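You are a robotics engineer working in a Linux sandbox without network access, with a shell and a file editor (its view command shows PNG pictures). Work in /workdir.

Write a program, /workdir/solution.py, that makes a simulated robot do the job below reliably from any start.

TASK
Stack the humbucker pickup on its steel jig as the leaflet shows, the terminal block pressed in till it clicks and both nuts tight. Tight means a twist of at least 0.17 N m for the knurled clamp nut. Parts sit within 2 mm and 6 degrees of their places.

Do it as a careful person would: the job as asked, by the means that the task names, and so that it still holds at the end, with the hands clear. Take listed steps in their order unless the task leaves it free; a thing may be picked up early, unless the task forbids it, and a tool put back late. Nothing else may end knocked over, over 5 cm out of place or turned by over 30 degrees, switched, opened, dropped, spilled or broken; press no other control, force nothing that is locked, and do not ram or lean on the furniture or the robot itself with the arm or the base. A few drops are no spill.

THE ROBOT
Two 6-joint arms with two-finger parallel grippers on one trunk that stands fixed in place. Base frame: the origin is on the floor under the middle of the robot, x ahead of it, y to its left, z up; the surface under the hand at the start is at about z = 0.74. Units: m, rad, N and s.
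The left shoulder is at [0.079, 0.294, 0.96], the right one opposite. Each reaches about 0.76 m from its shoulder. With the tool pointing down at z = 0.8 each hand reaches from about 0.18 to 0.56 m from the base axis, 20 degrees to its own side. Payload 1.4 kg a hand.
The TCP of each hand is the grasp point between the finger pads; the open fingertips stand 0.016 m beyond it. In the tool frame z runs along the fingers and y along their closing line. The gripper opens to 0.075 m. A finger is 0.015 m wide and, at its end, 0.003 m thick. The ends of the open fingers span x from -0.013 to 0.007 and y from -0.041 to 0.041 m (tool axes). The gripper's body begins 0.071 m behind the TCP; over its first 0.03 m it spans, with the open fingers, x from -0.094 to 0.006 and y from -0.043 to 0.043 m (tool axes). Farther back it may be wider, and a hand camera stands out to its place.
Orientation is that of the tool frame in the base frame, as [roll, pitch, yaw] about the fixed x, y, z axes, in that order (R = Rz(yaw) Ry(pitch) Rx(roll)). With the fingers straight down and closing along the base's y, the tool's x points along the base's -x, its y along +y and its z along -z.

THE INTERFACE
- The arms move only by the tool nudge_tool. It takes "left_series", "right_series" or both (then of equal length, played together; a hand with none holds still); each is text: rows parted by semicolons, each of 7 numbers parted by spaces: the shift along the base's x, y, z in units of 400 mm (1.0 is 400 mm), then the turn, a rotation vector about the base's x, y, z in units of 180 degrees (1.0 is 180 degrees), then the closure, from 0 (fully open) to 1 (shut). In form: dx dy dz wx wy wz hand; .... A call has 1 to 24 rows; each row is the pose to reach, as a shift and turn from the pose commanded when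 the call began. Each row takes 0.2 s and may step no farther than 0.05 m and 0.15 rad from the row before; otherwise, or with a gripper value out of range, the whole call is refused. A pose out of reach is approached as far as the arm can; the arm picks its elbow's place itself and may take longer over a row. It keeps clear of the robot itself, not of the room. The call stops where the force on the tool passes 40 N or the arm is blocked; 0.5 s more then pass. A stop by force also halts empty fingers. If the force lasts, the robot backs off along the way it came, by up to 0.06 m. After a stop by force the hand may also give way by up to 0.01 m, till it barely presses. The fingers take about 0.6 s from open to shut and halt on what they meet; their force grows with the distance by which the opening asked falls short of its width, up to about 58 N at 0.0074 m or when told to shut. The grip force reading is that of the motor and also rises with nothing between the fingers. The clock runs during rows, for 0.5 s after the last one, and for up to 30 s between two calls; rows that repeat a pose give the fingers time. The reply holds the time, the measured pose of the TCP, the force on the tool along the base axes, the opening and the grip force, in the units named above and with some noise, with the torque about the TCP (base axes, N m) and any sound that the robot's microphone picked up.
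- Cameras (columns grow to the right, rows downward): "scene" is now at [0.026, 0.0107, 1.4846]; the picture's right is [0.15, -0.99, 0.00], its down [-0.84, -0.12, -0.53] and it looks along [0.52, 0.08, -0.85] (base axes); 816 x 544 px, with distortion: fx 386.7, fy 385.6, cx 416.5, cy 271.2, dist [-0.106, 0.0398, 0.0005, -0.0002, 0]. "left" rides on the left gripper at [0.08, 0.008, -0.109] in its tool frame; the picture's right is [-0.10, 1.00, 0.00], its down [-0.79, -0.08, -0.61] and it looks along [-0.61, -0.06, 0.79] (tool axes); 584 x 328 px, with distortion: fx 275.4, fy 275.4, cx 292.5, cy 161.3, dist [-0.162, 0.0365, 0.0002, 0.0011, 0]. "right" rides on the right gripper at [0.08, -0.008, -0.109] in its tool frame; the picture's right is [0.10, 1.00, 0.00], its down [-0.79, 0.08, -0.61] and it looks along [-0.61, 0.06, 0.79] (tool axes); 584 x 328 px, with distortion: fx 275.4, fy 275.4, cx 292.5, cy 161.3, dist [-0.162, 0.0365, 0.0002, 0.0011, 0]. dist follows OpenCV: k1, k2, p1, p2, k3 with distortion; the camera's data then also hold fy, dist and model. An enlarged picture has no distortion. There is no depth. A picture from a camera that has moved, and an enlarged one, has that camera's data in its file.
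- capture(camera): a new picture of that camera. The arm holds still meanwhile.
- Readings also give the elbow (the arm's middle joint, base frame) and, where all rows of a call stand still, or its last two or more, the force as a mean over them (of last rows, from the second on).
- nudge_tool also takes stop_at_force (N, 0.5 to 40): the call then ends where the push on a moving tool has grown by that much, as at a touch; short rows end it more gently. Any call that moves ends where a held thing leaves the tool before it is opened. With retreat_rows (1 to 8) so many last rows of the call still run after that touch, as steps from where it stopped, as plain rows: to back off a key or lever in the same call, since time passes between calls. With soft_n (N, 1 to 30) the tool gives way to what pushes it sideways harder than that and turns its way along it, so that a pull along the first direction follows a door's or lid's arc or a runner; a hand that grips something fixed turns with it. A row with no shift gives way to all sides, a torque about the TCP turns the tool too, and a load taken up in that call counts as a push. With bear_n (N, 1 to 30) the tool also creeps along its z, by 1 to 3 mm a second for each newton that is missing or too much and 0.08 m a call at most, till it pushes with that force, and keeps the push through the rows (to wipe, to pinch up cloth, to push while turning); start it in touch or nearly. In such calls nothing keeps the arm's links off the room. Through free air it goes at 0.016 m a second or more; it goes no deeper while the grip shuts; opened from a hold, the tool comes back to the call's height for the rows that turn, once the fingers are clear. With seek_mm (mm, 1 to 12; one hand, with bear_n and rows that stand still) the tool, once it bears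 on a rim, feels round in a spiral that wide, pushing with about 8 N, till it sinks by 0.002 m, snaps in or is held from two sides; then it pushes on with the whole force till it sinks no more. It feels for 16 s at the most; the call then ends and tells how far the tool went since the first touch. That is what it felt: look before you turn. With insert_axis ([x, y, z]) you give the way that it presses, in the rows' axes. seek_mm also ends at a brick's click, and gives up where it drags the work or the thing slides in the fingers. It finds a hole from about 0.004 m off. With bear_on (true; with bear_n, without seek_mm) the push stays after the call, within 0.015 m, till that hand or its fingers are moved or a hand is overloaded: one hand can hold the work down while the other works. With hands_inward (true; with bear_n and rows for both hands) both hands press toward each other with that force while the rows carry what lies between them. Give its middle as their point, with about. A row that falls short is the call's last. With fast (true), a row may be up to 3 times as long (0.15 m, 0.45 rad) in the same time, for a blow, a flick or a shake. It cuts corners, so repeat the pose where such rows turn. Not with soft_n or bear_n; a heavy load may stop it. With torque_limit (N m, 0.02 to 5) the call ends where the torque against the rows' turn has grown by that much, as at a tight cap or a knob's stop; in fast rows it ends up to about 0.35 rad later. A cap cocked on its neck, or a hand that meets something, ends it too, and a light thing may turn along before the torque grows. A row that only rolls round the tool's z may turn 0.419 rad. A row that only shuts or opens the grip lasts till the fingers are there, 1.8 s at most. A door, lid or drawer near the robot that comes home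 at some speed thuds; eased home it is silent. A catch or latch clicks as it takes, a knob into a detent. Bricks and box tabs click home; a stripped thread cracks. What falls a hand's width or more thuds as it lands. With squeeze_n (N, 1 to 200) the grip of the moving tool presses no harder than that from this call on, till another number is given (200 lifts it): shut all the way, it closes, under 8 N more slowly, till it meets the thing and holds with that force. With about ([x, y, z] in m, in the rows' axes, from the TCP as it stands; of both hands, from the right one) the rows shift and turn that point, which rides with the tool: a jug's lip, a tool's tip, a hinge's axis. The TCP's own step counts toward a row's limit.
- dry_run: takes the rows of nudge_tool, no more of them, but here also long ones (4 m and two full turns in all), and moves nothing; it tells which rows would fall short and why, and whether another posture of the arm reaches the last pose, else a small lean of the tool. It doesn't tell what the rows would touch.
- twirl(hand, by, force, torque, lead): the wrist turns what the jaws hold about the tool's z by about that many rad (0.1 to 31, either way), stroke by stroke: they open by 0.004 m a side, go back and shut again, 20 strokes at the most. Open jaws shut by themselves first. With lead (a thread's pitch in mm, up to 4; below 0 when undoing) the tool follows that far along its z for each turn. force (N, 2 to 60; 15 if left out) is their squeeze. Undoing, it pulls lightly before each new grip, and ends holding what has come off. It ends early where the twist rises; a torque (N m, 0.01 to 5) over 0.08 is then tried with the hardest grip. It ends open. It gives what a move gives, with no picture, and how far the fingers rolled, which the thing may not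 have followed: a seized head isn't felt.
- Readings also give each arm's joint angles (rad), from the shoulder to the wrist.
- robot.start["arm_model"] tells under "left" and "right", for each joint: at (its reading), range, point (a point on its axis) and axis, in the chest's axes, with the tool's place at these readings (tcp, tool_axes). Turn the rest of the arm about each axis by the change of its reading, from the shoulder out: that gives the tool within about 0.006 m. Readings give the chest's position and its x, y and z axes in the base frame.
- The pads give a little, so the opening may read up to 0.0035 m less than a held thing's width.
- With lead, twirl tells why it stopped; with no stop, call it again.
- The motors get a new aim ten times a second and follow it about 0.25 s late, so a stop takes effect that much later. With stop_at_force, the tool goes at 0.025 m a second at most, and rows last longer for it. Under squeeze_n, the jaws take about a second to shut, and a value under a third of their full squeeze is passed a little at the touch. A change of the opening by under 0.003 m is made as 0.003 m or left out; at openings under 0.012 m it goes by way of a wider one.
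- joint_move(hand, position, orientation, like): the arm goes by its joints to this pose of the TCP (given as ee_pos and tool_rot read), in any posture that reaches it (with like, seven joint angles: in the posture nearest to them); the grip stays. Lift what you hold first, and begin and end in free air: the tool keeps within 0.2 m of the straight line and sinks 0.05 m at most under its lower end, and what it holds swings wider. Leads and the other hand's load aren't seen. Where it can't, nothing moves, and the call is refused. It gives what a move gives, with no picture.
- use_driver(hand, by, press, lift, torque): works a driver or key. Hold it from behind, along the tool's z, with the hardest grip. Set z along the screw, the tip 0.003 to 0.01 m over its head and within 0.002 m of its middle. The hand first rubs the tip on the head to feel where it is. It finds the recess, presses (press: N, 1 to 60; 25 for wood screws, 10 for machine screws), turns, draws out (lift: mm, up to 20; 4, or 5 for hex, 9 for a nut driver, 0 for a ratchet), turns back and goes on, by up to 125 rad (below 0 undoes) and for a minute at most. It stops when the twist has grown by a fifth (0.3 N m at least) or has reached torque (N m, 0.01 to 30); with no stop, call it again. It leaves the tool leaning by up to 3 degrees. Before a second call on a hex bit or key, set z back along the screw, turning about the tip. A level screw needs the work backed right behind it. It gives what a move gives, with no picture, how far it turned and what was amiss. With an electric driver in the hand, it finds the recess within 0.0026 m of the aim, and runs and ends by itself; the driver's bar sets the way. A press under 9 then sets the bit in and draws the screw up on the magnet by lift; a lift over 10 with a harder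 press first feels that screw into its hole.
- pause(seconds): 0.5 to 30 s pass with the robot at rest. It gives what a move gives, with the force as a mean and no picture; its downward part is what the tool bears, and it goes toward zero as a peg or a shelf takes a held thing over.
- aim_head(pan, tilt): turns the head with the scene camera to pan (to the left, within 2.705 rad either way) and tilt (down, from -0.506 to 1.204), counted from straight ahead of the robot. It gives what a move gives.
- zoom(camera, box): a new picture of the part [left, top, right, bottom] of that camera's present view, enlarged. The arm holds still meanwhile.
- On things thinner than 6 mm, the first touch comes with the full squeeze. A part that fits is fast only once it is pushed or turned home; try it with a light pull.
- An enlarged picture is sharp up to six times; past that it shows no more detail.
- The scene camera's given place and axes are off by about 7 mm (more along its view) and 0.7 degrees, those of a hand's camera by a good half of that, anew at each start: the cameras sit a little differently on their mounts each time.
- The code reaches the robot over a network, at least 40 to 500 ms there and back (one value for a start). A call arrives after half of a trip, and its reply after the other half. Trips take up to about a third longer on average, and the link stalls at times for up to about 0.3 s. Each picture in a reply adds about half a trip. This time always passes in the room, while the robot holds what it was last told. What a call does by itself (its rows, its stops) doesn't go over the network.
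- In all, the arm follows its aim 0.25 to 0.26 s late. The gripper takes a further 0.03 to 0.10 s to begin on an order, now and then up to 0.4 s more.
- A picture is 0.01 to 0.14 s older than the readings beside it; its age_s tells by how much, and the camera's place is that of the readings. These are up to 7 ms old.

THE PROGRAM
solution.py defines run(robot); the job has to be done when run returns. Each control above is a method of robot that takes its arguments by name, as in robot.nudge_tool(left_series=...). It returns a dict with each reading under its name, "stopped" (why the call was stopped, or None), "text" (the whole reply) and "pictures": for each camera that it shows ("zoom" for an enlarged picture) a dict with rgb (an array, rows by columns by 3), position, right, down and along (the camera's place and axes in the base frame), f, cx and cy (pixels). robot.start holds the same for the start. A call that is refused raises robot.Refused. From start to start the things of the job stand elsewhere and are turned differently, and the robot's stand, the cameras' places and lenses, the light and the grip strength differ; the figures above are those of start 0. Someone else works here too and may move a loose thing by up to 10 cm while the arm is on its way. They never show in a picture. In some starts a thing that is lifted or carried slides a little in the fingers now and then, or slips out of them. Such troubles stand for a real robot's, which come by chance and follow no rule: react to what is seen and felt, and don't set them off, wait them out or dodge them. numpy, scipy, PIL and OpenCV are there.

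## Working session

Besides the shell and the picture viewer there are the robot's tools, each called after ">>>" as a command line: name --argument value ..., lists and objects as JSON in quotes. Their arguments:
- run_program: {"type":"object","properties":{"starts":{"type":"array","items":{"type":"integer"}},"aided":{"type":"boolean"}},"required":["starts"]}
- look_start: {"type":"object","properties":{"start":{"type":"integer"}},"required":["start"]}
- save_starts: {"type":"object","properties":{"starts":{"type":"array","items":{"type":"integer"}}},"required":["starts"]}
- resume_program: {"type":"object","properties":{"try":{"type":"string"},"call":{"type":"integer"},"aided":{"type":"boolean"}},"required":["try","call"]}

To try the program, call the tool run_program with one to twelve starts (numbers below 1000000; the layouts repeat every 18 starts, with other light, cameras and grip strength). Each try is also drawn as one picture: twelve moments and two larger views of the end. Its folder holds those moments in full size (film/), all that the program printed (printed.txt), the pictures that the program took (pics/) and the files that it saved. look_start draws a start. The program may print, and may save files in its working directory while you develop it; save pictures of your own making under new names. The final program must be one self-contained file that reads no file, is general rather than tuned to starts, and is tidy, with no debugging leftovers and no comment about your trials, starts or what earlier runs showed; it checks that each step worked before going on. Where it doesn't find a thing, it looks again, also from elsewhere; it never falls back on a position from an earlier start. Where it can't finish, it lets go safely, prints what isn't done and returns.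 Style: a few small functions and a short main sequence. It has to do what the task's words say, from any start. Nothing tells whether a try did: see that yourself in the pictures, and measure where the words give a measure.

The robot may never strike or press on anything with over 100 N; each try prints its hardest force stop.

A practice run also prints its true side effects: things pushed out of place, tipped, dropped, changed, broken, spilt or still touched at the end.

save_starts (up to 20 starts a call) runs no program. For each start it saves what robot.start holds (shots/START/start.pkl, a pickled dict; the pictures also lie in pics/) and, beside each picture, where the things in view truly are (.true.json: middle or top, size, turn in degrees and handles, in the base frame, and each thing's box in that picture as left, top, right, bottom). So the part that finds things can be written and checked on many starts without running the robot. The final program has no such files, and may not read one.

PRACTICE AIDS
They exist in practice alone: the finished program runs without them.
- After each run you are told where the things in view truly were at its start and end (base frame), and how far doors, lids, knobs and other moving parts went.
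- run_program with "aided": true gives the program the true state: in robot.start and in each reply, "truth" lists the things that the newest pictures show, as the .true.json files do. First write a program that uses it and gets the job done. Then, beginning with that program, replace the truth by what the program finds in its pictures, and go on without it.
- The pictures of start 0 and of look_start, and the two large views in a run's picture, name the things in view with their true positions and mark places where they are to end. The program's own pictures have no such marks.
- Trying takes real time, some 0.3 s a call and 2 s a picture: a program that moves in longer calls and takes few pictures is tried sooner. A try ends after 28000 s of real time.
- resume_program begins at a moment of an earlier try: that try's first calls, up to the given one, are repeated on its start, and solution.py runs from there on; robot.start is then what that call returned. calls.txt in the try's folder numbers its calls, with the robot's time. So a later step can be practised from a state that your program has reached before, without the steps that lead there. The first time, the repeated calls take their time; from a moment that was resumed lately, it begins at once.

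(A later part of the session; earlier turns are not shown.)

```bash
cd /workdir/dev; cat p4_arm.py p5_plan.py
```

```text
# ---------------------------------------------------------------- the arms

UPPER, FORE, WRIST, TOOL, ELBOW_SET = 264.0, 252.3, 74.1, np.array([44.5, 0, 166.0]), 0.24
LOW = np.array([-2.0, -1.53, ELBOW_SET + np.arccos(0.99), -1.535, -1.535, -2.06])
HIGH = np.array([2.0, 2.05, 2.72, 1.535, 1.535, 2.06])
INWARD = 1.12                        # swung farther inward, the elbow meets the trunk
STIFFNESS = np.array([80, 80, 80, 10, 10, 10])      # of the joints, in N m for each rad
OPEN, SAFE = 75.0, 820.0


def joints(base, T):
    """Joint angles for tool poses (any leading axes), and how far they stay from their limits."""
    R = T[..., :3, :3]
    wrist = T[..., :3, 3] - R @ TOOL - base
    swing = np.arctan2(wrist[..., 1], wrist[..., 0])
    c, s = np.cos(swing)[..., None], np.sin(swing)[..., None]
    out, across = c * R[..., 0, :] + s * R[..., 1, :], c * R[..., 1, :] - s * R[..., 0, :]
    pitch = np.arctan2(out[..., 2], R[..., 2, 2]) % (2 * np.pi)
    r, z = norm(wrist[..., :2]) - 20 - WRIST * np.sin(pitch), wrist[..., 2] - WRIST * np.cos(pitch)
    stretch = (r * r + z * z - UPPER ** 2 - FORE ** 2) / (2 * UPPER * FORE)
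    bend = np.arccos(stretch.clip(-1, 0.99))
    shoulder = np.arctan2(r, z) - np.arctan2(FORE * np.sin(bend), UPPER + FORE * np.cos(bend))
    q = np.stack([swing, shoulder, bend + ELBOW_SET, pitch - shoulder - bend - ELBOW_SET,
                  -np.arcsin(across[..., 2].clip(-1, 1)), np.arctan2(across[..., 0], across[..., 1])], -1)
    margin = np.minimum(np.minimum(q - LOW, HIGH - q).min(-1), INWARD + np.sign(base[1]) * swing)
    return q, np.minimum(margin, 0.43 * (0.99 - stretch))


def tool_pose(base, q):
    T = pose(base, q[0] * Z) @ pose(20 * X, q[1] * Y) @ pose(UPPER * Z, (q[2] - ELBOW_SET) * Y)
    return T @ pose(FORE * Z, (q[3] + ELBOW_SET) * Y) @ pose(WRIST * Z, q[4] * X) @ pose(turn=q[5] * Z) @ pose(TOOL)


def rates(base, q):
    """How the tool's pose changes with each joint, a row for each."""
    return np.array([offset(tool_pose(base, q), tool_pose(base, q + d)) for d in np.eye(6) * 1e-3]) * 1e3


def offset(a, b):
    """The shift and the turn, in the base's axes, that lead from one pose to another."""
    return np.r_[b[:3, 3] - a[:3, 3], turn_of(b @ inv(a))]


def shifted(T, by):
    by = np.r_[by, np.zeros(6 - len(by))]
    return pose(by[:3]) @ about(T[:3, 3], by[3:]) @ T


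class Camera:
    def __init__(self, robot, name):
        self.robot, self.name, self.white, picture = robot, name, 215, robot.start["pictures"][name]
        self.size = np.array(picture["rgb"].shape[1::-1])
        self.lens = np.array([[picture["f"], 0, picture["cx"]], [0, picture.get("fy", picture["f"]), picture["cy"]], [0, 0, 1]])
        self.dist = np.array(picture.get("dist", np.zeros(5)), float)

    def zoom(self, T, points):
        """A picture, as much enlarged as still shows these points, of the camera at pose T."""
        seen = apply(inv(T), points)
        seen[:, 2] = np.maximum(seen[:, 2], norm(seen[:, :2]) / 1.6)
        pixels = cv2.projectPoints(seen, np.zeros(3), np.zeros(3), self.lens, self.dist)[0][:, 0].clip(0, self.size)
        half = self.size / 2 * np.clip((np.ptp(pixels, axis=0) / self.size).max(), 1 / 6, 1)
        middle = np.clip((pixels.min(0) + pixels.max(0)) / 2, half, self.size - half)
        box = np.r_[middle - half, middle + half].round().astype(int).tolist()
        return View(self.robot.zoom(camera=self.name, box=box)["pictures"]["zoom"], T, self.white)


def eased(length):
    """Shares of a way that is so many full rows long, slow at both ends."""
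    n = int(np.ceil(1.6 * length)) + 1
    return (1 - np.cos(np.pi * np.arange(1, n + 1) / n)) / 2


def rows_for(step, mm=45):
    return max(norm(step[:3]) / mm, norm(step[3:]) / 0.135)


def glide(a, b, mm=45):
    step = offset(a, b)
    return [shifted(a, step * share) for share in eased(rows_for(step, mm))]


class Arm:
    """An arm with its hand and camera. Its poses are true ones: the readings, set right by what the camera has seen."""

    def __init__(self, robot, side):
        self.robot, self.side, self.camera = robot, side, Camera(robot, side)
        points = 1000 * (np.array(robot.start["arm_model"][side]["point"]) + robot.start["chest position"])
        self.base = np.r_[points[0, :2], points[1, 2]]
        self.heard = ""
        self.note(robot.start)
        self.mount = inv(self.read) @ camera_pose(robot.start["pictures"][side])
        self.aim, self.asked = self.read, OPEN
        self.error, self.sag = np.zeros(6), np.zeros(6)     # from the reading to the truth, from the aim to the reading
        self.errors, self.failures, self.held, self.width, self.parked = [], [], None, 0, False

    def note(self, reply):
        self.reply = reply
        self.heard += str(reply.get("heard", ""))
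        self.read = pose(1000 * np.array(reply[self.side + "_ee_pos"]))
        self.read[:3, :3] = Rotation.from_euler("xyz", reply[self.side + "_tool_rot"]).as_matrix()
        self.opening = 1000 * reply[self.side + "_gripper_width"]

    @property
    def tool(self):
        return shifted(self.read, self.error)

    def margin(self, T):
        """How far the joints, as the motors count them, stay from their limits at these true poses."""
        error = self.errors[-1][-1] if self.errors else self.error
        read = pose(turn=-error[3:]) @ T
        read[..., :3, 3] = T[..., :3, 3] - error[:3]
        return joints(self.base, read)[1]

    def aim_for(self, T):
        return shifted(T, -self.error - self.sag)

    def reachable(self, T):
        """The pose itself, or the nearest one that the joints allow."""
        q, margin = joints(self.base, T)
        return T if margin > -1e-4 else tool_pose(self.base, q.clip(LOW, HIGH))

    def play(self, aims, **options):
        """Sends the hand through these aims; tells whether it got to the end or, under a torque limit, was stopped."""
        aims = [self.reachable(aim) for aim in aims]
        steps = [(a, offset(a, b)) for a, b in zip([self.aim, *aims], aims)]
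        aims = [shifted(a, step * share) for a, step in steps for share in np.linspace(0, 1, 2 + int(rows_for(step) / 1.05))[1:]]
        for first in range(0, len(aims), 24):
            rows = [[*offset(self.aim, aim) / np.repeat([400, np.pi], 3), 1 - self.asked / OPEN] for aim in aims[first:first + 24]]
            series = ";".join(" ".join(f"{value:.6f}" for value in row) for row in rows)
            self.note(self.robot.nudge_tool(**{self.side + "_series": series}, **options))
            if self.reply["stopped"] or "out of reach" in self.reply["text"]:
                self.aim = self.read
                if "torque_limit" in options:
                    return False
                raise Trouble(self.reply["stopped"] or "the arm doesn't reach there")
            self.aim = aims[first:first + 24][-1]
        return True

    def shaken(self, aim, rows=10, size=0.012):
        """Aims that shake the joints out of their friction, less and less, round this aim."""
        q = joints(self.base, aim)[0]
        back = inv(tool_pose(self.base, q)) @ aim
        return [tool_pose(self.base, q + (-1) ** i * a * np.array([0.5, 1.7, -1.3, 1.1, -0.9, 1])) @ back
                for i, a in enumerate(np.r_[np.linspace(size, size / 4, rows - 1), 0])]

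    def go(self, T, before=(), mm=30):
        """Goes straight to a pose, after the aims before, and comes to rest there free of friction."""
        aim = self.aim_for(T)
        self.play([*before, *glide(before[-1] if before else self.aim, aim, mm), *self.shaken(aim)])
        short = offset(self.aim, self.read) - self.sag
        if norm(short[:3]) > 30:
            raise Trouble("something is in the hand's way")
        self.sag += 0.5 * short / max(1, norm(short[:3]) / 8)

    def pressing(self, T, force):
        """The aim that bends the soft joints so that the tool, held up at pose T, presses straight down with this force."""
        aim = self.aim_for(T)
        q = joints(self.base, aim)[0]
        bent = (q - force * rates(self.base, q)[:, 2] / 1000 / STIFFNESS).clip(LOW, HIGH)
        return tool_pose(self.base, bent) @ inv(tool_pose(self.base, q)) @ aim

    def grip(self, opening, **options):
        self.asked = float(np.clip(opening, 0, OPEN))
        self.play([self.aim], **options)

    def own(self):
        """The fingers and what they hold, as bodies."""
        return fingers(self.tool, self.opening) + ([self.held.at(self.tool @ self.held.T)] if self.held else [])

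    def above(self, T):
        """The pose over T at which the hand and its load pass over everything."""
        points = np.vstack([Ground.hand[:, :3]] + ([apply(self.held.T, self.held.shape.corners)] if self.held else []))
        for _ in range(3):
            T = self.reachable(pose(max(0, SAFE - apply(T, points)[:, 2].min()) * Z) @ T)
        return T

    def causes(self, T):
        """The joint angles at a pose, and how offsets of the joints and of the table would show there."""
        q = joints(self.base, T)[0]
        return q, np.hstack([0.03 * rates(self.base, q).T, np.diag([8, 8, 8, 0.01, 0.01, 0.01])])

    def likely_error(self, T):
        """The error to be expected at a pose, from those seen so far, the near and late ones counting most."""
        q, here = self.causes(T)
        rows, seen = [np.eye(12)], [np.zeros(12)]
        for age, (at, there, error) in enumerate(self.errors[::-1]):
            noise = np.repeat([0.7, 0.005], 3) * (1 + norm(q - at) / 0.2 + age / 10)
            rows.append(there / noise[:, None])
            seen.append(error / noise)
        return here @ np.linalg.lstsq(np.vstack(rows), np.concatenate(seen), rcond=None)[0]

    def travel(self, T):
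        """Goes up, across by the joints, and down to a pose."""
        up = self.aim_for(self.above(self.tool))
        self.error = self.likely_error(T)
        a, b = joints(self.base, np.array([up, self.aim_for(self.above(T))]))[0]
        way = [tool_pose(self.base, a + (b - a) * share) for share in np.linspace(0, 1, 11)]
        length = 10 * max(rows_for(offset(p, q), 42) for p, q in zip(way, way[1:]))
        across = [self.above(tool_pose(self.base, a + (b - a) * share)) for share in eased(length)]
        self.go(T, glide(self.aim, up, 30) + across)
        self.parked = False

    def park(self):
        if not self.parked:
            side = np.sign(self.base[1])
            self.travel(pose([170, 500 * side, 1000], side * Z) @ pose(turn=np.pi * Y))
            self.parked = True

    def calibrate(self):
        """Finds the camera's true place on the hand from how it sees the fingers."""
        looks = []
        for opening in (OPEN, 35):
            self.grip(opening)
            view = self.camera.zoom(self.mount, [[6, side * (opening / 2 + 12), z] for side in TWO for z in (26, -20)])
            looks.append((view, fingers(np.eye(4), self.opening)))

        def fitted(motion):
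            shares = 0
            for (view, bodies), spread in zip([looks[0], *looks], (3, 3, 0.15)):
                step, share = fit([view], [b.at(motion @ b.T) for b in bodies], [], np.eye(4), [spread] * 3 + [0.002] * 3, 0, (9, 5, 3))
                motion, shares = step @ motion, shares + share
            return shares, motion

        starts = [pose(self.mount[:3, :3] @ [right, down, 0]) for right in (-6, -3, 0, 3, 6) for down in (-7.5, -5, -2.5, 0, 2.5, 5, 7.5)]
        self.mount = inv(max(map(fitted, starts), key=lambda found: found[0])[1]) @ self.mount

    def view(self, points):
        return self.camera.zoom(self.tool @ self.mount, points)

    def correct(self, view, motion):
        """Takes in that the scene showed itself moved in this view."""
        self.error = offset(self.read, inv(motion) @ self.tool)
        view.T = self.tool @ self.mount

    def look(self, points, scene):
        """A picture round these points, with the hand's true pose found from the known bodies in it."""
        view, tool, own = self.view(points), self.tool, self.own()
        if len(outline(view, scene, own)[0]) < 100:     # too little is in sight to go by
            view.share = 0.5
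            return view
        motion, view.share = fit([view], scene, own, tool, [3] * 3 + [0.015] * 3, 5)
        starts = [(about(tool[:3, 3], roll * DEG * view.T[:3, 2]), 22) for roll in (0, -2, 2, -4, 4, -6, 6)]
        starts += [(pose(view.T[:3, :3] @ shift), 5) for shift in ring(11, 0, n=8)]
        for start, reach in starts if view.share < 0.7 or not self.errors else starts[:1]:
            for search in (reach, 3):
                step, share = fit([view], [b.at(start @ b.T) for b in scene], own, tool, [6] * 3 + [0.05] * 3, search, (9, 6, 4, 3))
                start = step @ start
            if share > view.share + 0.03:
                motion, view.share = start, share
        if view.share > 0.45:
            self.correct(view, motion)
            self.errors.append((*self.causes(self.tool), self.error))
        return view


# ---------------------------------------------------------------- choosing grips

PAD = 10 * Z                        # the point between the pads that goes to a part's grip point
ROOMS = np.array([1, 3, 6, 10, 16])  # by how much the height maps are widened
TRUNK = 205                         # a hand's camera stays farther ahead than this
RELAY = 5                           # the cost of putting a part by and taking it anew
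HALF_TURN = [np.eye(4), pose(turn=np.pi * Z)]
ROUND = [pose(turn=a * DEG * Z) for a in range(0, 360, 10)]


def both_ways_up(turns, height):
    return turns + [T @ about(height / 2 * Z, np.pi * X) for T in turns]


def grips(width, axis, points, step=5):
    """Tool poses all round a closing axis, in the part's frame, each with its width and its cost."""
    across = np.cross(axis, X if axis[1] else Y)
    return [(pose(point, a * DEG * axis) @ frame((0, 0, 0), np.cross(way * axis, across), way * axis, across) @ pose(-PAD),
             width, cost) for *point, cost in points for way in TWO for a in np.arange(0, 360, step)]


class Handling:
    """For a kind: its grips, the turns that leave it the same, the ways it may be put by, how much higher it may be taken,
    how far it may drop into its place, how high over that place it meets its guide, and how far it sinks as that takes it."""

    def __init__(self, grips, equal, rests, rise, drop, rim, sink=2.3):
        self.grips, self.widths, self.costs = (np.array(column) for column in zip(*grips))
        self.equal, self.rests, self.rise, self.drop = np.array(equal), turned(rests, 45), rise, drop
        self.rim, self.sink = rim, sink


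def turned(ways, step):
    return [pose(turn=yaw * DEG * Z) @ pose(turn=np.array(lie) * DEG) for lie, span in ways for yaw in range(0, span, step)]


ALONG = (-30, -15, 0, 15, 30)
HANDLING = {
    "plate": Handling(grips(58, Y, [(x, 0, 3.5, 0) for x in (-33, 33)]), HALF_TURN[:1], [(FLAT, 360)], 4.6, 8, 36),
    "block": Handling(grips(18, X, [(0, 0, 9, 0)]) + grips(10, Y, [(0, 0, 10, 0.5)]) + grips(18.6, Z, [(0, 0, 4.5, 4)], 10)
                      + sum([grips(22.3, unit(X + way * 0.7 * Z), [(0, 0, 6.9, 8)], 10) for way in TWO], []),
                      HALF_TURN, [(SIDE, 360)], 7.5, 1, 4.8, 1.2),
    "coil": Handling(grips(24, Y, [(x, 0, 16, abs(x) / 15) for x in ALONG]) + grips(16, Z, [(0, 6, 8, 0)]),
                     both_ways_up(HALF_TURN, 16), [(FLAT, 180)], 2, 10.7, 13),
    "pole": Handling(grips(9.4, Y, [(0, 0, 17, 0)]), both_ways_up(ROUND, 23), [(FLAT, 1), (SIDE, 180)], 7.5, 10, 16),
    "cover": Handling(grips(58, Y, [(x, 0, 12, abs(x) / 15) for x in ALONG]), HALF_TURN, [(FLAT, 180)], 4, 5, 33),
    "sleeve": Handling(grips(14, Y, [(0, 0, 14, 0)]), both_ways_up(ROUND, 20), [(FLAT, 1), (SIDE, 180)], 5.5, 10, 30),
    "nut": Handling(grips(24.8, Y, [(0, 0, 9, 0)], 2.5), ROUND, [(FLAT, 1)], 3, 0, 5),
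}


def hand_points():
    """Points on the outside of the hand: place, side, whether the finger's opening moves it, and the room it needs."""
    rows = []
    for z in (16.5, 12, 7, *range(0, -53, -7), -53):
        far, thick = -9.5 - 1.24 * (16 - z), np.interp(z, [-66, -10, 16], [28, 7.2, 2.8])
        across = [(0, 0), (0, 1), (thick, 1)] + [(thick / 2, 1)] * (z < -20)
        rows += [(x, side * y, z, side, opens, z < 0) for side in TWO for x in (far, 6) for y, opens in across]
    rows += [(x, y, z, 0, 0, 2) for x, z in ((-94, -58), (-94, -75), (6, -71)) for y in np.linspace(-45, 45, 7)]
    rows += [(x, y, -71, 0, 0, 2) for x in (-70, -45, -20) for y in (-45, 45)]
    rows += [(x, y, z, 0, 0, 2) for x, z in ((72, -99), (92, -108), (104, -126), (20, -166)) for y in (-22, -7, 7, 22)]
    rows += [(-100, y, z, 0, 0, 3) for y in (-45, -15, 15, 45) for z in (-100, -166)]
    return np.array(rows, float)


class Ground:
    """Height maps of the table with these bodies on it, in steps of 1 mm."""
    corner, hand = np.array([100, -600]), hand_points()

    def __init__(self, bodies):
        heights = np.full((1400, 800), TABLE, np.float32)
        for body in bodies:
            for corners, planes in zip(body.shape.solids, body.shape.planes):
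                corners, planes = (apply(body.T, corners)[:, :2] - self.corner).round().astype(np.int32), planes @ inv(body.T)
                low = (corners := corners.clip(0, [799, 1399]).astype(np.int32)).min(0)
                patch = cv2.fillConvexPoly(np.zeros(np.ptp(corners, axis=0)[::-1] + 1, np.uint8), cv2.convexHull(corners - low), 1)
                x, y = (np.argwhere(patch)[:, ::-1] + low).T
                roofs = planes[planes[:, 2] > 0.5]
                tops = -(np.column_stack([x, y]) + self.corner) @ (roofs[:, :2] / roofs[:, 2:3]).T - roofs[:, 3] / roofs[:, 2]
                heights[y, x] = np.maximum(heights[y, x], tops.min(1))
            for corners, _ in body.shape.rims if body.kind == "tray" else ():
                cv2.fillConvexPoly(heights, (apply(body.T, corners)[:, :2] - self.corner).round().astype(np.int32), MAT)
        self.maps = np.stack([cv2.dilate(heights, cv2.getStructuringElement(cv2.MORPH_ELLIPSE, (2 * r + 1,) * 2)) for r in ROOMS])

    def height(self, points, room=0):
        x, y = np.moveaxis((points[..., :2] - self.corner + 0.5).astype(int), -1, 0)
        return self.maps[room, y.clip(0, 1399), x.clip(0, 799)]

    def rise(self, T, width, gap, more=0):
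        """How far the hand at these poses has to rise to be clear, its fingers a gap away from the part."""
        side, opens, room = self.hand[:, 3], self.hand[:, 4], self.hand[:, 5].astype(int)
        out = side * (np.asarray(width)[..., None] / 2 + opens * gap)
        points = self.hand[:, :3] @ T[..., :3, :3].swapaxes(-1, -2) + T[..., None, :3, 3] + out[..., None] * T[..., None, :3, 1]
        return (self.height(points, room + more) + ROOMS[room] - points[..., 2]).max(-1)


for name, way in HANDLING.items():      # a grip costs more the more of the part reaches out of the camera's view
    way.costs = way.costs + [(apply(inv(grip), SHAPES[name].corners) @ [1, 0, 0.16] - 58).max().clip(0) / 8 for grip in way.grips]


def tool_costs(arm, ground, T, width, may_rise):
    """How awkward it is for an arm to come down to each of these tool poses; infinite where it can't."""
    cost = np.full(T.shape[:-2], np.inf)
    ok = (T[..., 2, 2] < -0.4) & (T[..., 0, :] @ arm.mount[:, 3] > TRUNK)
    margin = np.minimum(arm.margin(T[ok]), arm.margin(pose(30 * Z) @ T[ok]))
    ok[ok], margin = margin > 0.004, margin[margin > 0.004]
    T, width = T[ok], np.broadcast_to(width, ok.shape)[ok]
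    rise = ground.rise(T, width, 3).clip(0)
    cramped = (ground.rise(T, width, 6, 1) - rise).clip(0, 12)
    tilt = np.hypot(np.arctan2(-T[:, 2, 0], -T[:, 2, 2]) - 5 * DEG, 2 * np.arcsin(T[:, 2, 1]))
    failed = sum((T[:, :3, :3] * failure[:3, :3]).sum((1, 2)) > 1 + 2 * np.cos(12 * DEG) for failure in arm.failures)
    cost[ok] = np.where(rise <= may_rise, (tilt / 0.45) ** 2 + 0.15 / margin + 0.2 * rise + 0.2 * cramped + 2 * failed, np.inf)
    return cost


def grip_costs(arms, ground, kind, T, may_rise, skew=0):
    """For each arm and grip, the cost of holding a part at pose T, and the tool's pose. A skewed grip turns the part as it shuts."""
    handling = HANDLING[kind]
    tools = (T @ handling.equal)[:, None] @ handling.grips
    pads = (tools @ pose(PAD))[..., :3, 3]
    tools = pose(turn=skew * Z) @ tools
    tools[..., :3, 3] += pads - apply(pose(turn=skew * Z), pads)
    widths = skewed(handling.widths, skew)
    costs = np.array([tool_costs(arm, ground, tools, widths, may_rise) for arm in arms]) + np.where(widths < OPEN - 5, 0, np.inf)
    return costs.min(1) + handling.costs / 2, tools[costs.argmin(1), np.arange(len(widths))]


def grazing(tools):
    """The cost of tool poses from which the hand's camera looks nearly level, and so tells distances badly."""
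    return 20 * (0.77 + tools[..., 2, 2]).clip(0)


def skewed(width, skew):
    return width / np.cos(skew) + 20 * np.tan(abs(skew))


def rests(board, ground, kind, turns, most=4):
    """Clear poses on the table in front of the board, a few for each turn."""
    spots = [apply(board.T, (along, -out, TABLE - MAT)) for along in range(-330, 331, 55) for out in (175, 215)]
    spots.sort(key=lambda spot: abs(spot[1] - board.T[1, 3] / 2))
    poses = []
    for body in (Body(kind, turn) for turn in turns):
        points = apply(body.T, body.shape.points[::4]) - body.middle
        clear = [spot for spot in spots if ground.height(spot + points, -1).max() < TABLE + 1]
        poses += [pose(spot - [*body.middle[:2], body.corners[:, 2].min()]) @ body.T for spot in clear[:2 * most:2] + clear[3:2 * most:4]]
    return poses


def on_its_side(part):
    return part.kind == "coil" and abs(part.T[2, 2]) < 0.6


def plan(arms, world, part, goal):
    """The cheapest way of a part to its goal: cost, part, and the first move's arm, tool pose, grip, skew and rest (None: the goal)."""
    ground, handling = Ground(without(world, part)), HANDLING[part.kind]
    give, tools = grip_costs(arms, ground, part.kind, goal, handling.drop)
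    give += 3 * grazing(tools)
    take, tools = grip_costs(arms, ground, part.kind, part.T, handling.rise)
    moves = [(take + grazing(tools) + give + [[0.7 * arm.parked] for arm in arms], tools, 0, None)]
    if moves[0][0].min() > 2 * RELAY:
        poses = rests(world[0], ground, part.kind, turned([(TIPPED, 360)], 45) if on_its_side(part) else handling.rests)
        holds = np.array([grip_costs(arms, ground, part.kind, T, 1 if T[2, 2] > 0.9 else handling.rise)[0] for T in poses]).reshape(len(poses), *give.shape)
        onward = np.zeros(len(poses)) if on_its_side(part) else (holds + give).min((1, 2), initial=np.inf)
        onward = np.minimum(onward, [((hold + holds).min((1, 2)) + onward).min() + RELAY for hold in holds])
        for skew in np.array([0, -20, 20, -35, 35, -50, 50]) * DEG if part.kind != "block" else [0]:
            costs, tools = grip_costs(arms, ground, part.kind, part.T, handling.rise, skew)
            costs += grazing(tools) + RELAY + 14 * abs(skew)
            moves += [(costs + hold + later, tools, skew, T) for hold, later, T in zip(holds, onward, poses)]
    costs, tools, skew, rest = min(moves, key=lambda move: move[0].min())
    arm, grip = np.unravel_index(costs.argmin(), costs.shape)
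    return costs.min(), part, arms[arm], tools[arm, grip], grip, skew, rest
```

```bash
cd /workdir/dev; cat p7_hand.py
```

```text
# ---------------------------------------------------------------- taking, putting down and fitting parts

SEATED = 2.6                        # a part that is seen higher over its place than this is stuck


def is_long(part):
    return bool(part.shape.radius > 30)


def upward(T):
    """The way up that stays between the fingers, for each mm of height."""
    way = Z - T[2, 1] * T[:3, 1]
    return way / way[2]


def wide_look(arm, point, scene, reach=75):
    """A picture round a point that shows enough of the scene to tell where the hand is."""
    distances = sorted(body.shape.distance(apply(inv(body.T), point)) for body in scene if body.kind != "board")
    view = arm.look(around(point, max(reach, distances[2] + 45)), scene)
    if view.share < 0.45:
        shot(view, scene + arm.own(), "lost")   #D
        raise Trouble("the hand's camera doesn't show what it should")
    return view


def outlook(arm, point, distance, aside=0):
    """A pose so far from a point that shows it to the hand's camera, as steeply as the arm's reach allows."""
    yaw = np.arctan2(*(point - arm.base)[1::-1]) + aside
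    poses = [pose(point, yaw * Z) @ pose(turn=(180 - tilt) * DEG * Y) @ pose(-distance * Z) for tilt in range(0, 56, 5)]
    return arm.above(poses[np.argmax(arm.margin(np.array(poses)).clip(None, 0.15))])


def attitude(views, part, others):
    """How well a part meets two views at best, whichever way it lies, and its pose then."""
    def fitted(body, shift, lift):
        lean = 0.1 if leans(body) else 2e-4
        return body.at(fit(views, [body], others, pose(body.middle), [shift, shift, lift, lean, lean, 0.15], 2 * shift)[0] @ body.T)

    def score(body):
        shares = [fit([view], [body], others, pose(body.middle), [0.5] * 3 + [0.01] * 3, 1.5)[1] for view in views]
        return np.mean(shares) * all(tint(view, body, others) > 0.06 for view in views) - 0.04 * leans(body)

    ground, turns = Ground(others), turned([*LOOKS[part.kind][1], ((68, 0, 0), 360)], 30)
    bodies = [fitted(part.at(pose(part.middle) @ turn @ pose(-part.shape.middle)), 4, 4) for turn in turns]
    bodies = [part] + [settle(body, body.middle + 1000 * Z, ground) for body in bodies]
    bodies += [body for body in askew(part.kind, others) if norm(body.middle - part.middle) < 15]
    bodies = [fitted(fitted(body, 2, 0.3), 0.7, 0.3) for body in bodies]
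    global FITS; FITS = [(score(body), body.T) for body in bodies]   #D
    return max(((score(body), body.T) for body in bodies), key=lambda found: found[0])


def examine(arm, part, others):
    """Looks at a part from two sides to find how it lies; tells whether it is there at all."""
    views, arm.asked = [], OPEN
    for aside in (0.6, -0.6):
        arm.travel(outlook(arm, part.middle, 38 + part.shape.radius, aside))
        wide_look(arm, part.middle, others, 62 + part.shape.radius)
        views.append(arm.view(around(part.middle, 20 + part.shape.radius)))
    share, T = attitude(views, part, others)
    say(f" examine {part.kind} {part.score:.2f} {f1(part.middle)} up {f1(part.T[:3, 2])}: {share:.2f} {f1(part.at(T).middle)} up {f1(T[:3, 2])}", 1)   #D
    shot(views[-1], others + [part.at(T)], "examine")   #D
    if share > 0.48:
        part.T, part.score = T, 1
    return share > 0.48


def sight(view, point):
    """A frame at a point, its z along the line of sight."""
    along = unit(point - view.eye)
    right = unit(np.cross(view.T[:3, 1], along))
    return frame(point, right, np.cross(along, right), along)


def align(arm, view, bodies, others, point, depth=0.01):
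    """Sets right, across the line of sight to a point, where the hand is; tells how well the bodies meet the picture."""
    spread = [1.5, 1.5, depth] + [depth / 100] * 3
    near_by, farther = (fit([view], bodies, others, sight(view, point), spread, search) for search in (1.5, 4.5))
    motion, share = farther if farther[1] > near_by[1] + 0.05 else near_by
    arm.correct(view, motion)
    return share


def widest_gap(ground, T, width):
    rise = ground.rise(T, width, 3).clip(0)
    return max(gap for gap in (3, 5, 7) if ground.rise(T, width, gap) <= rise + 0.5)


def touch_down(arm, ground, T, width, gap):
    """Lets the fingertips down on the ground, which tells their height better than a picture does."""
    arm.play(arm.shaken(arm.pressing(T, 3), 6))
    sunk, ray = ground.rise(arm.tool, width, gap) - 1.5, unit(apply(arm.tool, PAD) - (arm.tool @ arm.mount)[:3, 3])
    say(f" touched {sunk:.1f}")   #D
    if abs(sunk) < 5.5:
        arm.error = arm.error + np.r_[ray * ray[2] * sunk / (ray[2] ** 2 + 0.1), 0, 0, 0]
    arm.play([arm.aim_for(arm.tool)])


def pick(arm, world, part, T, grip, skew):
    """Takes a part with the tool at about pose T, after a good look at it."""
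    handling, others = HANDLING[part.kind], without(world, part)
    ground, width, on_part = Ground(others), skewed(handling.widths[grip], skew), inv(part.T) @ T
    up, rise, gap = upward(T), ground.rise(T, width, 3) - 1, widest_gap(ground, T, width)
    hover = max(part.top[2] + 18 - apply(T, PAD)[2], rise + 15)
    arm.asked = min(OPEN, width + 2 * gap)
    arm.travel(pose(hover * up) @ T)
    view = wide_look(arm, part.middle, others, part.shape.radius + 45)
    room = np.clip(min(body.shape.distance(apply(inv(body.T), part.middle)) for body in others) - 10, 0, 14)
    seek(view, [part], others + arm.own(), 6 + room)
    for attempt in range(6):
        was = part.T   #D
        share = refit(view, [part], others + arm.own(), 1, 0)
        goal = pose(max(rise, 0) * up) @ part.T @ on_part
        miss = offset(goal, arm.tool)
        shot(view, world + arm.own(), "pick"); say(f" pick {getattr(view, 'share', 0):.2f} {share:.2f} tint {tint(view, part, others + arm.own()):.2f} {part.kind == 'pole' and round(tint(view, part, others + arm.own(), ['brass']), 2) or ''} part {f6(offset(was, part.T))} err {f6(arm.error)} miss {f6(miss)}")   #D
        if share < 0.35 or tint(view, part, others + arm.own()) < 0.06:
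            raise Trouble("it is not where it was")
        if attempt and abs(miss[:3] @ goal[:3, 1]) < gap - 1 and norm(miss[:3] - miss[:3] @ goal[:3, 1] * goal[:3, 1]) < 1.5 + attempt / 2:
            break
        high = miss[2] > 4
        arm.go(goal, glide(arm.aim, arm.aim_for(pose(hover * up) @ goal), 15) if high else [], 8)
        if high and rise > -2:
            touch_down(arm, ground, goal, width, gap)
        view = arm.view(around(part.middle, part.shape.radius + 25))
        align(arm, view, [part], others + arm.own(), part.middle)
    else:
        raise Trouble("the fingers don't get round it")
    pad, across = apply(inv(arm.tool) @ part.T @ on_part, PAD), pose(turn=-skew * Z)[:3, :3] @ goal[:3, 1] @ arm.tool[:3, :3]
    squared = pose(-pad[1] * Y) @ about(pad, Rotation.align_vectors([Y], [across])[0].as_rotvec())
    held, arm.width = part.at(squared @ inv(arm.tool) @ part.T), handling.widths[grip]
    arm.grip(0, squeeze_n=200)
    say(f" closed {arm.opening:.1f} of {arm.width} force {arm.reply[arm.side + '_grasp_force']} moved {f6(offset(goal, arm.tool))}")   #D
    check_grip(arm)
    arm.held = held
    arm.play(glide(arm.aim, pose(hover * up) @ arm.aim, 10))
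    check_grip(arm)


def check_grip(arm):
    if not -4.5 < arm.opening - arm.width < 2:
        raise Trouble("it is not in the grip as it should be")


def check_hold(arm, view, others):
    """Measures how the part sits between the fingers, where it may have slid down or swung."""
    check_grip(arm)
    *hand, held = arm.own()
    pad, across = apply(arm.tool, PAD), arm.tool[:3, 1]
    up = unit(upward(arm.tool))
    pivot, best = frame(pad, np.cross(across, up), across, up), (0, np.eye(4))
    swings = (0, -5, 5, -10, 10, -16, 16, -24, 24) if is_long(held) else (0, -12, 12, -25, 25)
    for swing, down, spread in [(0, 0, 1)] + [(swing * DEG, down, 3) for down in (0, 5) for swing in swings]:
        motion = pose(-down * up) @ about(pad, swing * across)
        for search in (1 + spread, 0):
            step, share = fit([view], [held.at(motion @ held.T)], hand + others, pivot,
                              np.r_[0.3, 0.3, 1, 0.005, 0.03, 0.005] * [1, 1, spread, 1, spread, 1] * (1 + is_long(held)), search)
            motion = step @ motion
        if share > best[0] + 0.05:
            best = share, motion
        if best[0] > (0.75 if is_long(held) else 0.6):
            break
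    say(f"  hold {best[0]:.2f} {f6(offset(pivot, best[1] @ pivot))} tries {swing / DEG, down, spread}")   #D
    if best[0] < 0.25:
        shot(view, others + arm.own(), "badhold")   #D
        raise Trouble("it doesn't sit in the grip as it should")
    arm.held.T = inv(arm.tool) @ best[1] @ held.T


def close_look(arm, point, others, touching=False):
    """Sets right, across the line of sight, where the hand is and how it holds the part."""
    check_grip(arm)
    depth = 0.3 if is_long(arm.held) else 0.01
    view = arm.view(around(point, arm.held.shape.radius + 16))
    if (share := align(arm, view, others, arm.own(), point, depth)) < 0.3:
        view = wide_look(arm, point, others, 100)
    *hand, held = arm.own()
    step, held_share = fit([view], [held], hand + others, sight(view, held.middle), [0.7, 0.7, depth, 0.005, 0.005, 0.02], 1.5)
    say(f"  close {share:.2f} hold {held_share:.2f} {f6(offset(held.T, step @ held.T))} err {f6(arm.error)}")   #D
    if held_share > (0.65 if is_long(held) else 0.45):
        arm.held.T = inv(arm.tool) @ step @ held.T
    elif not touching:
        check_hold(arm, view, others)
    shot(view, others + arm.own(), "close")   #D
    return view


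def turn_to_suit(arm, ground, goal):
    """Takes the held part as the one among its equal turns that is handiest to bring to the goal."""
    handling = HANDLING[arm.held.kind]
    costs = tool_costs(arm, ground, goal @ handling.equal @ inv(arm.held.T), arm.width, handling.drop + 6)
    if np.isinf(costs.min()):
        raise Trouble("it can't be put there in this grip")
    arm.held.T = arm.held.T @ inv(handling.equal[costs.argmin()])


def let_go(arm, ground):
    """Opens the fingers as far as there is room and draws them off."""
    width = max(arm.width, arm.opening)
    arm.grip(width + 2 * widest_gap(ground, arm.tool, width))
    arm.held = None
    arm.play(glide(arm.aim, arm.aim_for(pose(28 * upward(arm.tool)) @ arm.tool), 8))


def put_by(arm, others, rest, checked=True):
    """Puts the held part down at a rest; returns the pose that it got."""
    ground = Ground(others)
    turn_to_suit(arm, ground, rest)
    arm.travel(pose(20 * Z) @ rest @ inv(arm.held.T))
    if checked:
        view = wide_look(arm, rest[:3, 3], others)
        check_hold(arm, view, others)
        shot(view, others + arm.own(), "rest")   #D
    T = rest @ inv(arm.held.T)
    T = pose((ground.rise(T, arm.width, 3) - 2).clip(0) * Z) @ T
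    arm.go(pose(2 * Z) @ T, mm=8)
    arm.play(arm.shaken(arm.pressing(T, 1.5), 6, 0.008))
    miss = offset(rest, arm.tool @ arm.held.T)
    say(f" rest err {f6(arm.error)} miss {f6(miss)}")   #D
    let_go(arm, ground)
    return pose(miss[:3] * [1, 1, 0]) @ rest


def stirred(arm, T, force, size):
    """Aims that come to press down at pose T, spiral out to this size and come back; wide ones also peck."""
    middle, twist = apply(T @ arm.held.T, arm.held.shape.middle), 0.004 * is_long(arm.held)
    pressed = arm.pressing(T, force), arm.pressing(T, force if size <= 3 else 0)
    late = offset(pressed[0], arm.aim)
    return [pose(r * np.array([np.cos(1.05 * i + size), np.sin(1.05 * i + size), 0])) @ about(middle, r * twist * np.sin(1.7 * i) * Z)
            @ shifted(pressed[i % 3 == 1 and i < 15], late * max(0, 1 - (i + 1) / 7))
            for i, r in enumerate(np.r_[np.linspace(size / 3, size, 16), size / 2, 0])]


def approach(arm, others, stack, guide, at):
    """Brings the held part over its place, and has a good look at both."""
    goal = guide.T @ pose(at)
    turn_to_suit(arm, Ground(others), goal)
    arm.travel(goal @ pose((HANDLING[arm.held.kind].rim + 16) * Z) @ inv(arm.held.T))
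    view = wide_look(arm, goal[:3, 3], others, 100)
    was = guide.T   #D
    share = seek(view, stack, without(others, *stack) + arm.own(), 12)
    shot(view, others + arm.own(), "wide"); say(f" wide {view.share:.2f} {share:.2f} stack {f6(offset(was, guide.T))} err {f6(arm.error)} miss {f6(offset(goal, arm.tool @ arm.held.T))}")   #D
    if share < 0.5:
        raise Trouble("the jig is not where it was")
    check_hold(arm, view, others)


def enter(arm, others, rim, attempt):
    """Sets the held part on the rim of what guides it and stirs it there; tells how high over the rim it ends."""
    def miss():
        return offset(rim, arm.tool @ arm.held.T)

    for _ in range(4):
        arm.go(rim @ pose(5 * Z) @ inv(arm.held.T), mm=8)
        close_look(arm, rim[:3, 3], others)
        say(f" hover miss {f6(miss())}")   #D
        if norm(miss()[:2]) < 1.5 + attempt / 2 and norm(miss()[3:]) < 1.2 * DEG:
            break
    if norm(miss()[:2]) > 6 or norm(miss()[3:]) > 6 * DEG:
        raise Trouble("the hand doesn't get over the place")
    T = rim @ inv(arm.held.T)
    down = [arm.aim_for(pose(z * Z) @ T) for z in (3.5, 2, 0.5)] + [arm.pressing(T, 1)]
    arm.play(down)
    for size in (3, 4, 5.5):
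        arm.play(stirred(arm, T, 3.2, size))
        if miss()[2] > -5 or norm(miss()[:2]) > 4:
            close_look(arm, rim[:3, 3], others, True)
        say(f" stir {size} miss {f6(miss())}")   #D
        if norm(miss()[:2]) > 6:
            return 0
        if miss()[2] < -HANDLING[arm.held.kind].sink:
            break
        T = pose(-miss()[:3] * [1, 1, 0]) @ T
    return miss()[2]


def engage(arm, others, goal, seat):
    """Brings the held part onto its posts, pins or hole and has it seated. Where it rests on the rim tells how to aim better."""
    handling = HANDLING[arm.held.kind]
    rim = goal @ pose(handling.rim * Z)
    for attempt in range(6):
        height = enter(arm, others, rim, attempt)
        if height < -handling.sink and seat(arm, others, goal):
            return
        ray = unit((arm.tool @ arm.mount - rim)[:3, 3])
        rim = pose(ray * (ray[2] * height * (abs(height) < 5) / (ray[2] ** 2 + 0.25) + (-1) ** attempt * attempt * (1 - ray[2] ** 2))) @ rim
    raise Trouble("it doesn't go in")


def lower(arm, others, goal):
    """Slides the held part down its guide, as far as the fingers can follow, stirring it; tells whether it got there."""
    def height():
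        return (arm.tool @ arm.held.T - goal)[2, 3]

    T = pose((arm.tool @ arm.held.T - goal)[:3, 3] * [1, 1, 0]) @ goal @ inv(arm.held.T)
    low, size = (Ground(others).rise(T, arm.width, 3) - 1).clip(0), 2
    while height() > low + 1.5 and size < 7:
        before = height()
        depth = min(before - low + 5, 12)
        arm.play(stirred(arm, pose((before - depth + 5) * goal[:3, 2]) @ T, 2.2, size))
        size = size + 1.5 if height() > before - 1.5 else 2
        say(f" lower to {low:.1f} miss {f6(offset(goal, arm.tool @ arm.held.T))}")   #D
    arm.play(arm.shaken(arm.pressing(pose(height() * goal[:3, 2]) @ T, 0.7), 6))
    return height() < low + 4.5


def clicked(arm):
    return "snap" in arm.heard or "click" in arm.heard


def lean_of(arm, others, goal):
    """How the held block leans in its socket, which may have tipped with the jig; the hand's pose is counted from the socket."""
    stack, view = [body for body in others if body.kind in ("jig", "plate")], arm.view(around(goal[:3, 3], 75))
    best = (0.45, np.eye(4))
    for tip in (0, -3, 3):
        motion = about(goal[:3, 3], tip * DEG * others[0].T[:3, 0])
        for search in (6, 0):
            step, share = fit([view], [body.at(motion @ body.T) for body in stack], arm.own(), goal, [3] * 3 + [0.04] * 3, search, (9, 6, 4, 3))
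            motion = step @ motion
        if share > best[0] + 0.02:
            best = share, motion
    arm.correct(view, best[1])
    shot(view, others + arm.own(), "lean"); say(f"  lean {best[0]:.2f} {f6(offset(np.eye(4), inv(goal) @ arm.tool @ arm.held.T))}", 1)   #D
    return offset(goal, arm.tool @ arm.held.T)[3:]


def press_home(arm, others, goal):
    """Pushes the held block down, harder and harder, keeping it straight in its socket; tells whether it clicks."""
    start, error = arm.tool, arm.error
    for force in (7, 11, 15, 19, 23, 26, 29, 29):
        lean = lean_of(arm, others, goal)
        T = about((arm.tool @ arm.held.T)[:3, 3], -lean / max(1, norm(lean) / (4 * DEG))) @ arm.tool
        arm.play([arm.pressing(T, force - short) for short in (3, 2, 1, 0, 0)])
        say(f" press {force} miss {f6(offset(goal, arm.tool @ arm.held.T))} F {arm.reply[arm.side + '_contact_force']}")   #D
        if clicked(arm) or norm(offset(goal, arm.tool @ arm.held.T)[:3]) > 12:
            break
    lean_of(arm, others, goal)   #D
    arm.error = error
    arm.play(glide(arm.aim, arm.pressing(start, 1), 12))
    return clicked(arm)


def find_in_place(arm, part, others, stack):
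    """How far a part stands above its place, which is its pose; None if it isn't seen there."""
    view = wide_look(arm, part.middle, others + [part], 100)
    refit(view, stack + [part], without(others, *stack) + arm.own(), 1, 1)
    view = arm.view(around(part.middle, part.shape.radius + 25))
    align(arm, view, others, arm.own() + [part], part.middle)
    loose = part.kind in ("sleeve", "nut")
    spread = [0.1 + 0.6 * loose] * 2 + [1.5, 0.01, 0.01, 0.005]
    fits = [(*fit([view], [part.at(part.T @ pose(z * Z))], others + arm.own(), pose(part.middle), spread, 1.5 * loose), z)
            for z in np.arange(0, HANDLING[part.kind].rim + 2, 2.0)]
    motion, share, z = max(fits, key=lambda found: found[1] - 0.004 * found[2])
    seen = part.at(motion @ part.T @ pose(z * Z))
    shot(view, others + [seen] + arm.own(), "placed"); say(f" placed {share:.2f} tint {tint(view, seen, others + arm.own()):.2f} off {f6(offset(part.T, seen.T))}", share < 0.6 or (seen.T - part.T)[2, 3] > 1.5)   #D
    if share < 0.5 or tint(view, seen, others + arm.own()) < 0.12:
        return None
    height = (seen.T - part.T)[2, 3]
    if height < SEATED and is_long(part):
        refit(view, [part], others + arm.own(), 0.3, 0)
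    return height


def height_of(arm, part, others, stack):
    """How far a part stands above its place, looked for from where the hand is and then from elsewhere; None if it isn't there."""
    steep = not arm.parked and unit((arm.tool @ arm.mount)[:3, 3] - part.top)[2] > 0.45
    for aside in (None if steep else 0, 0.5, -0.5):
        if aside is not None:
            arm.asked = OPEN
            arm.travel(outlook(arm, part.top, 50, aside))
        if (height := find_in_place(arm, part, others, stack)) is not None:
            return height
```

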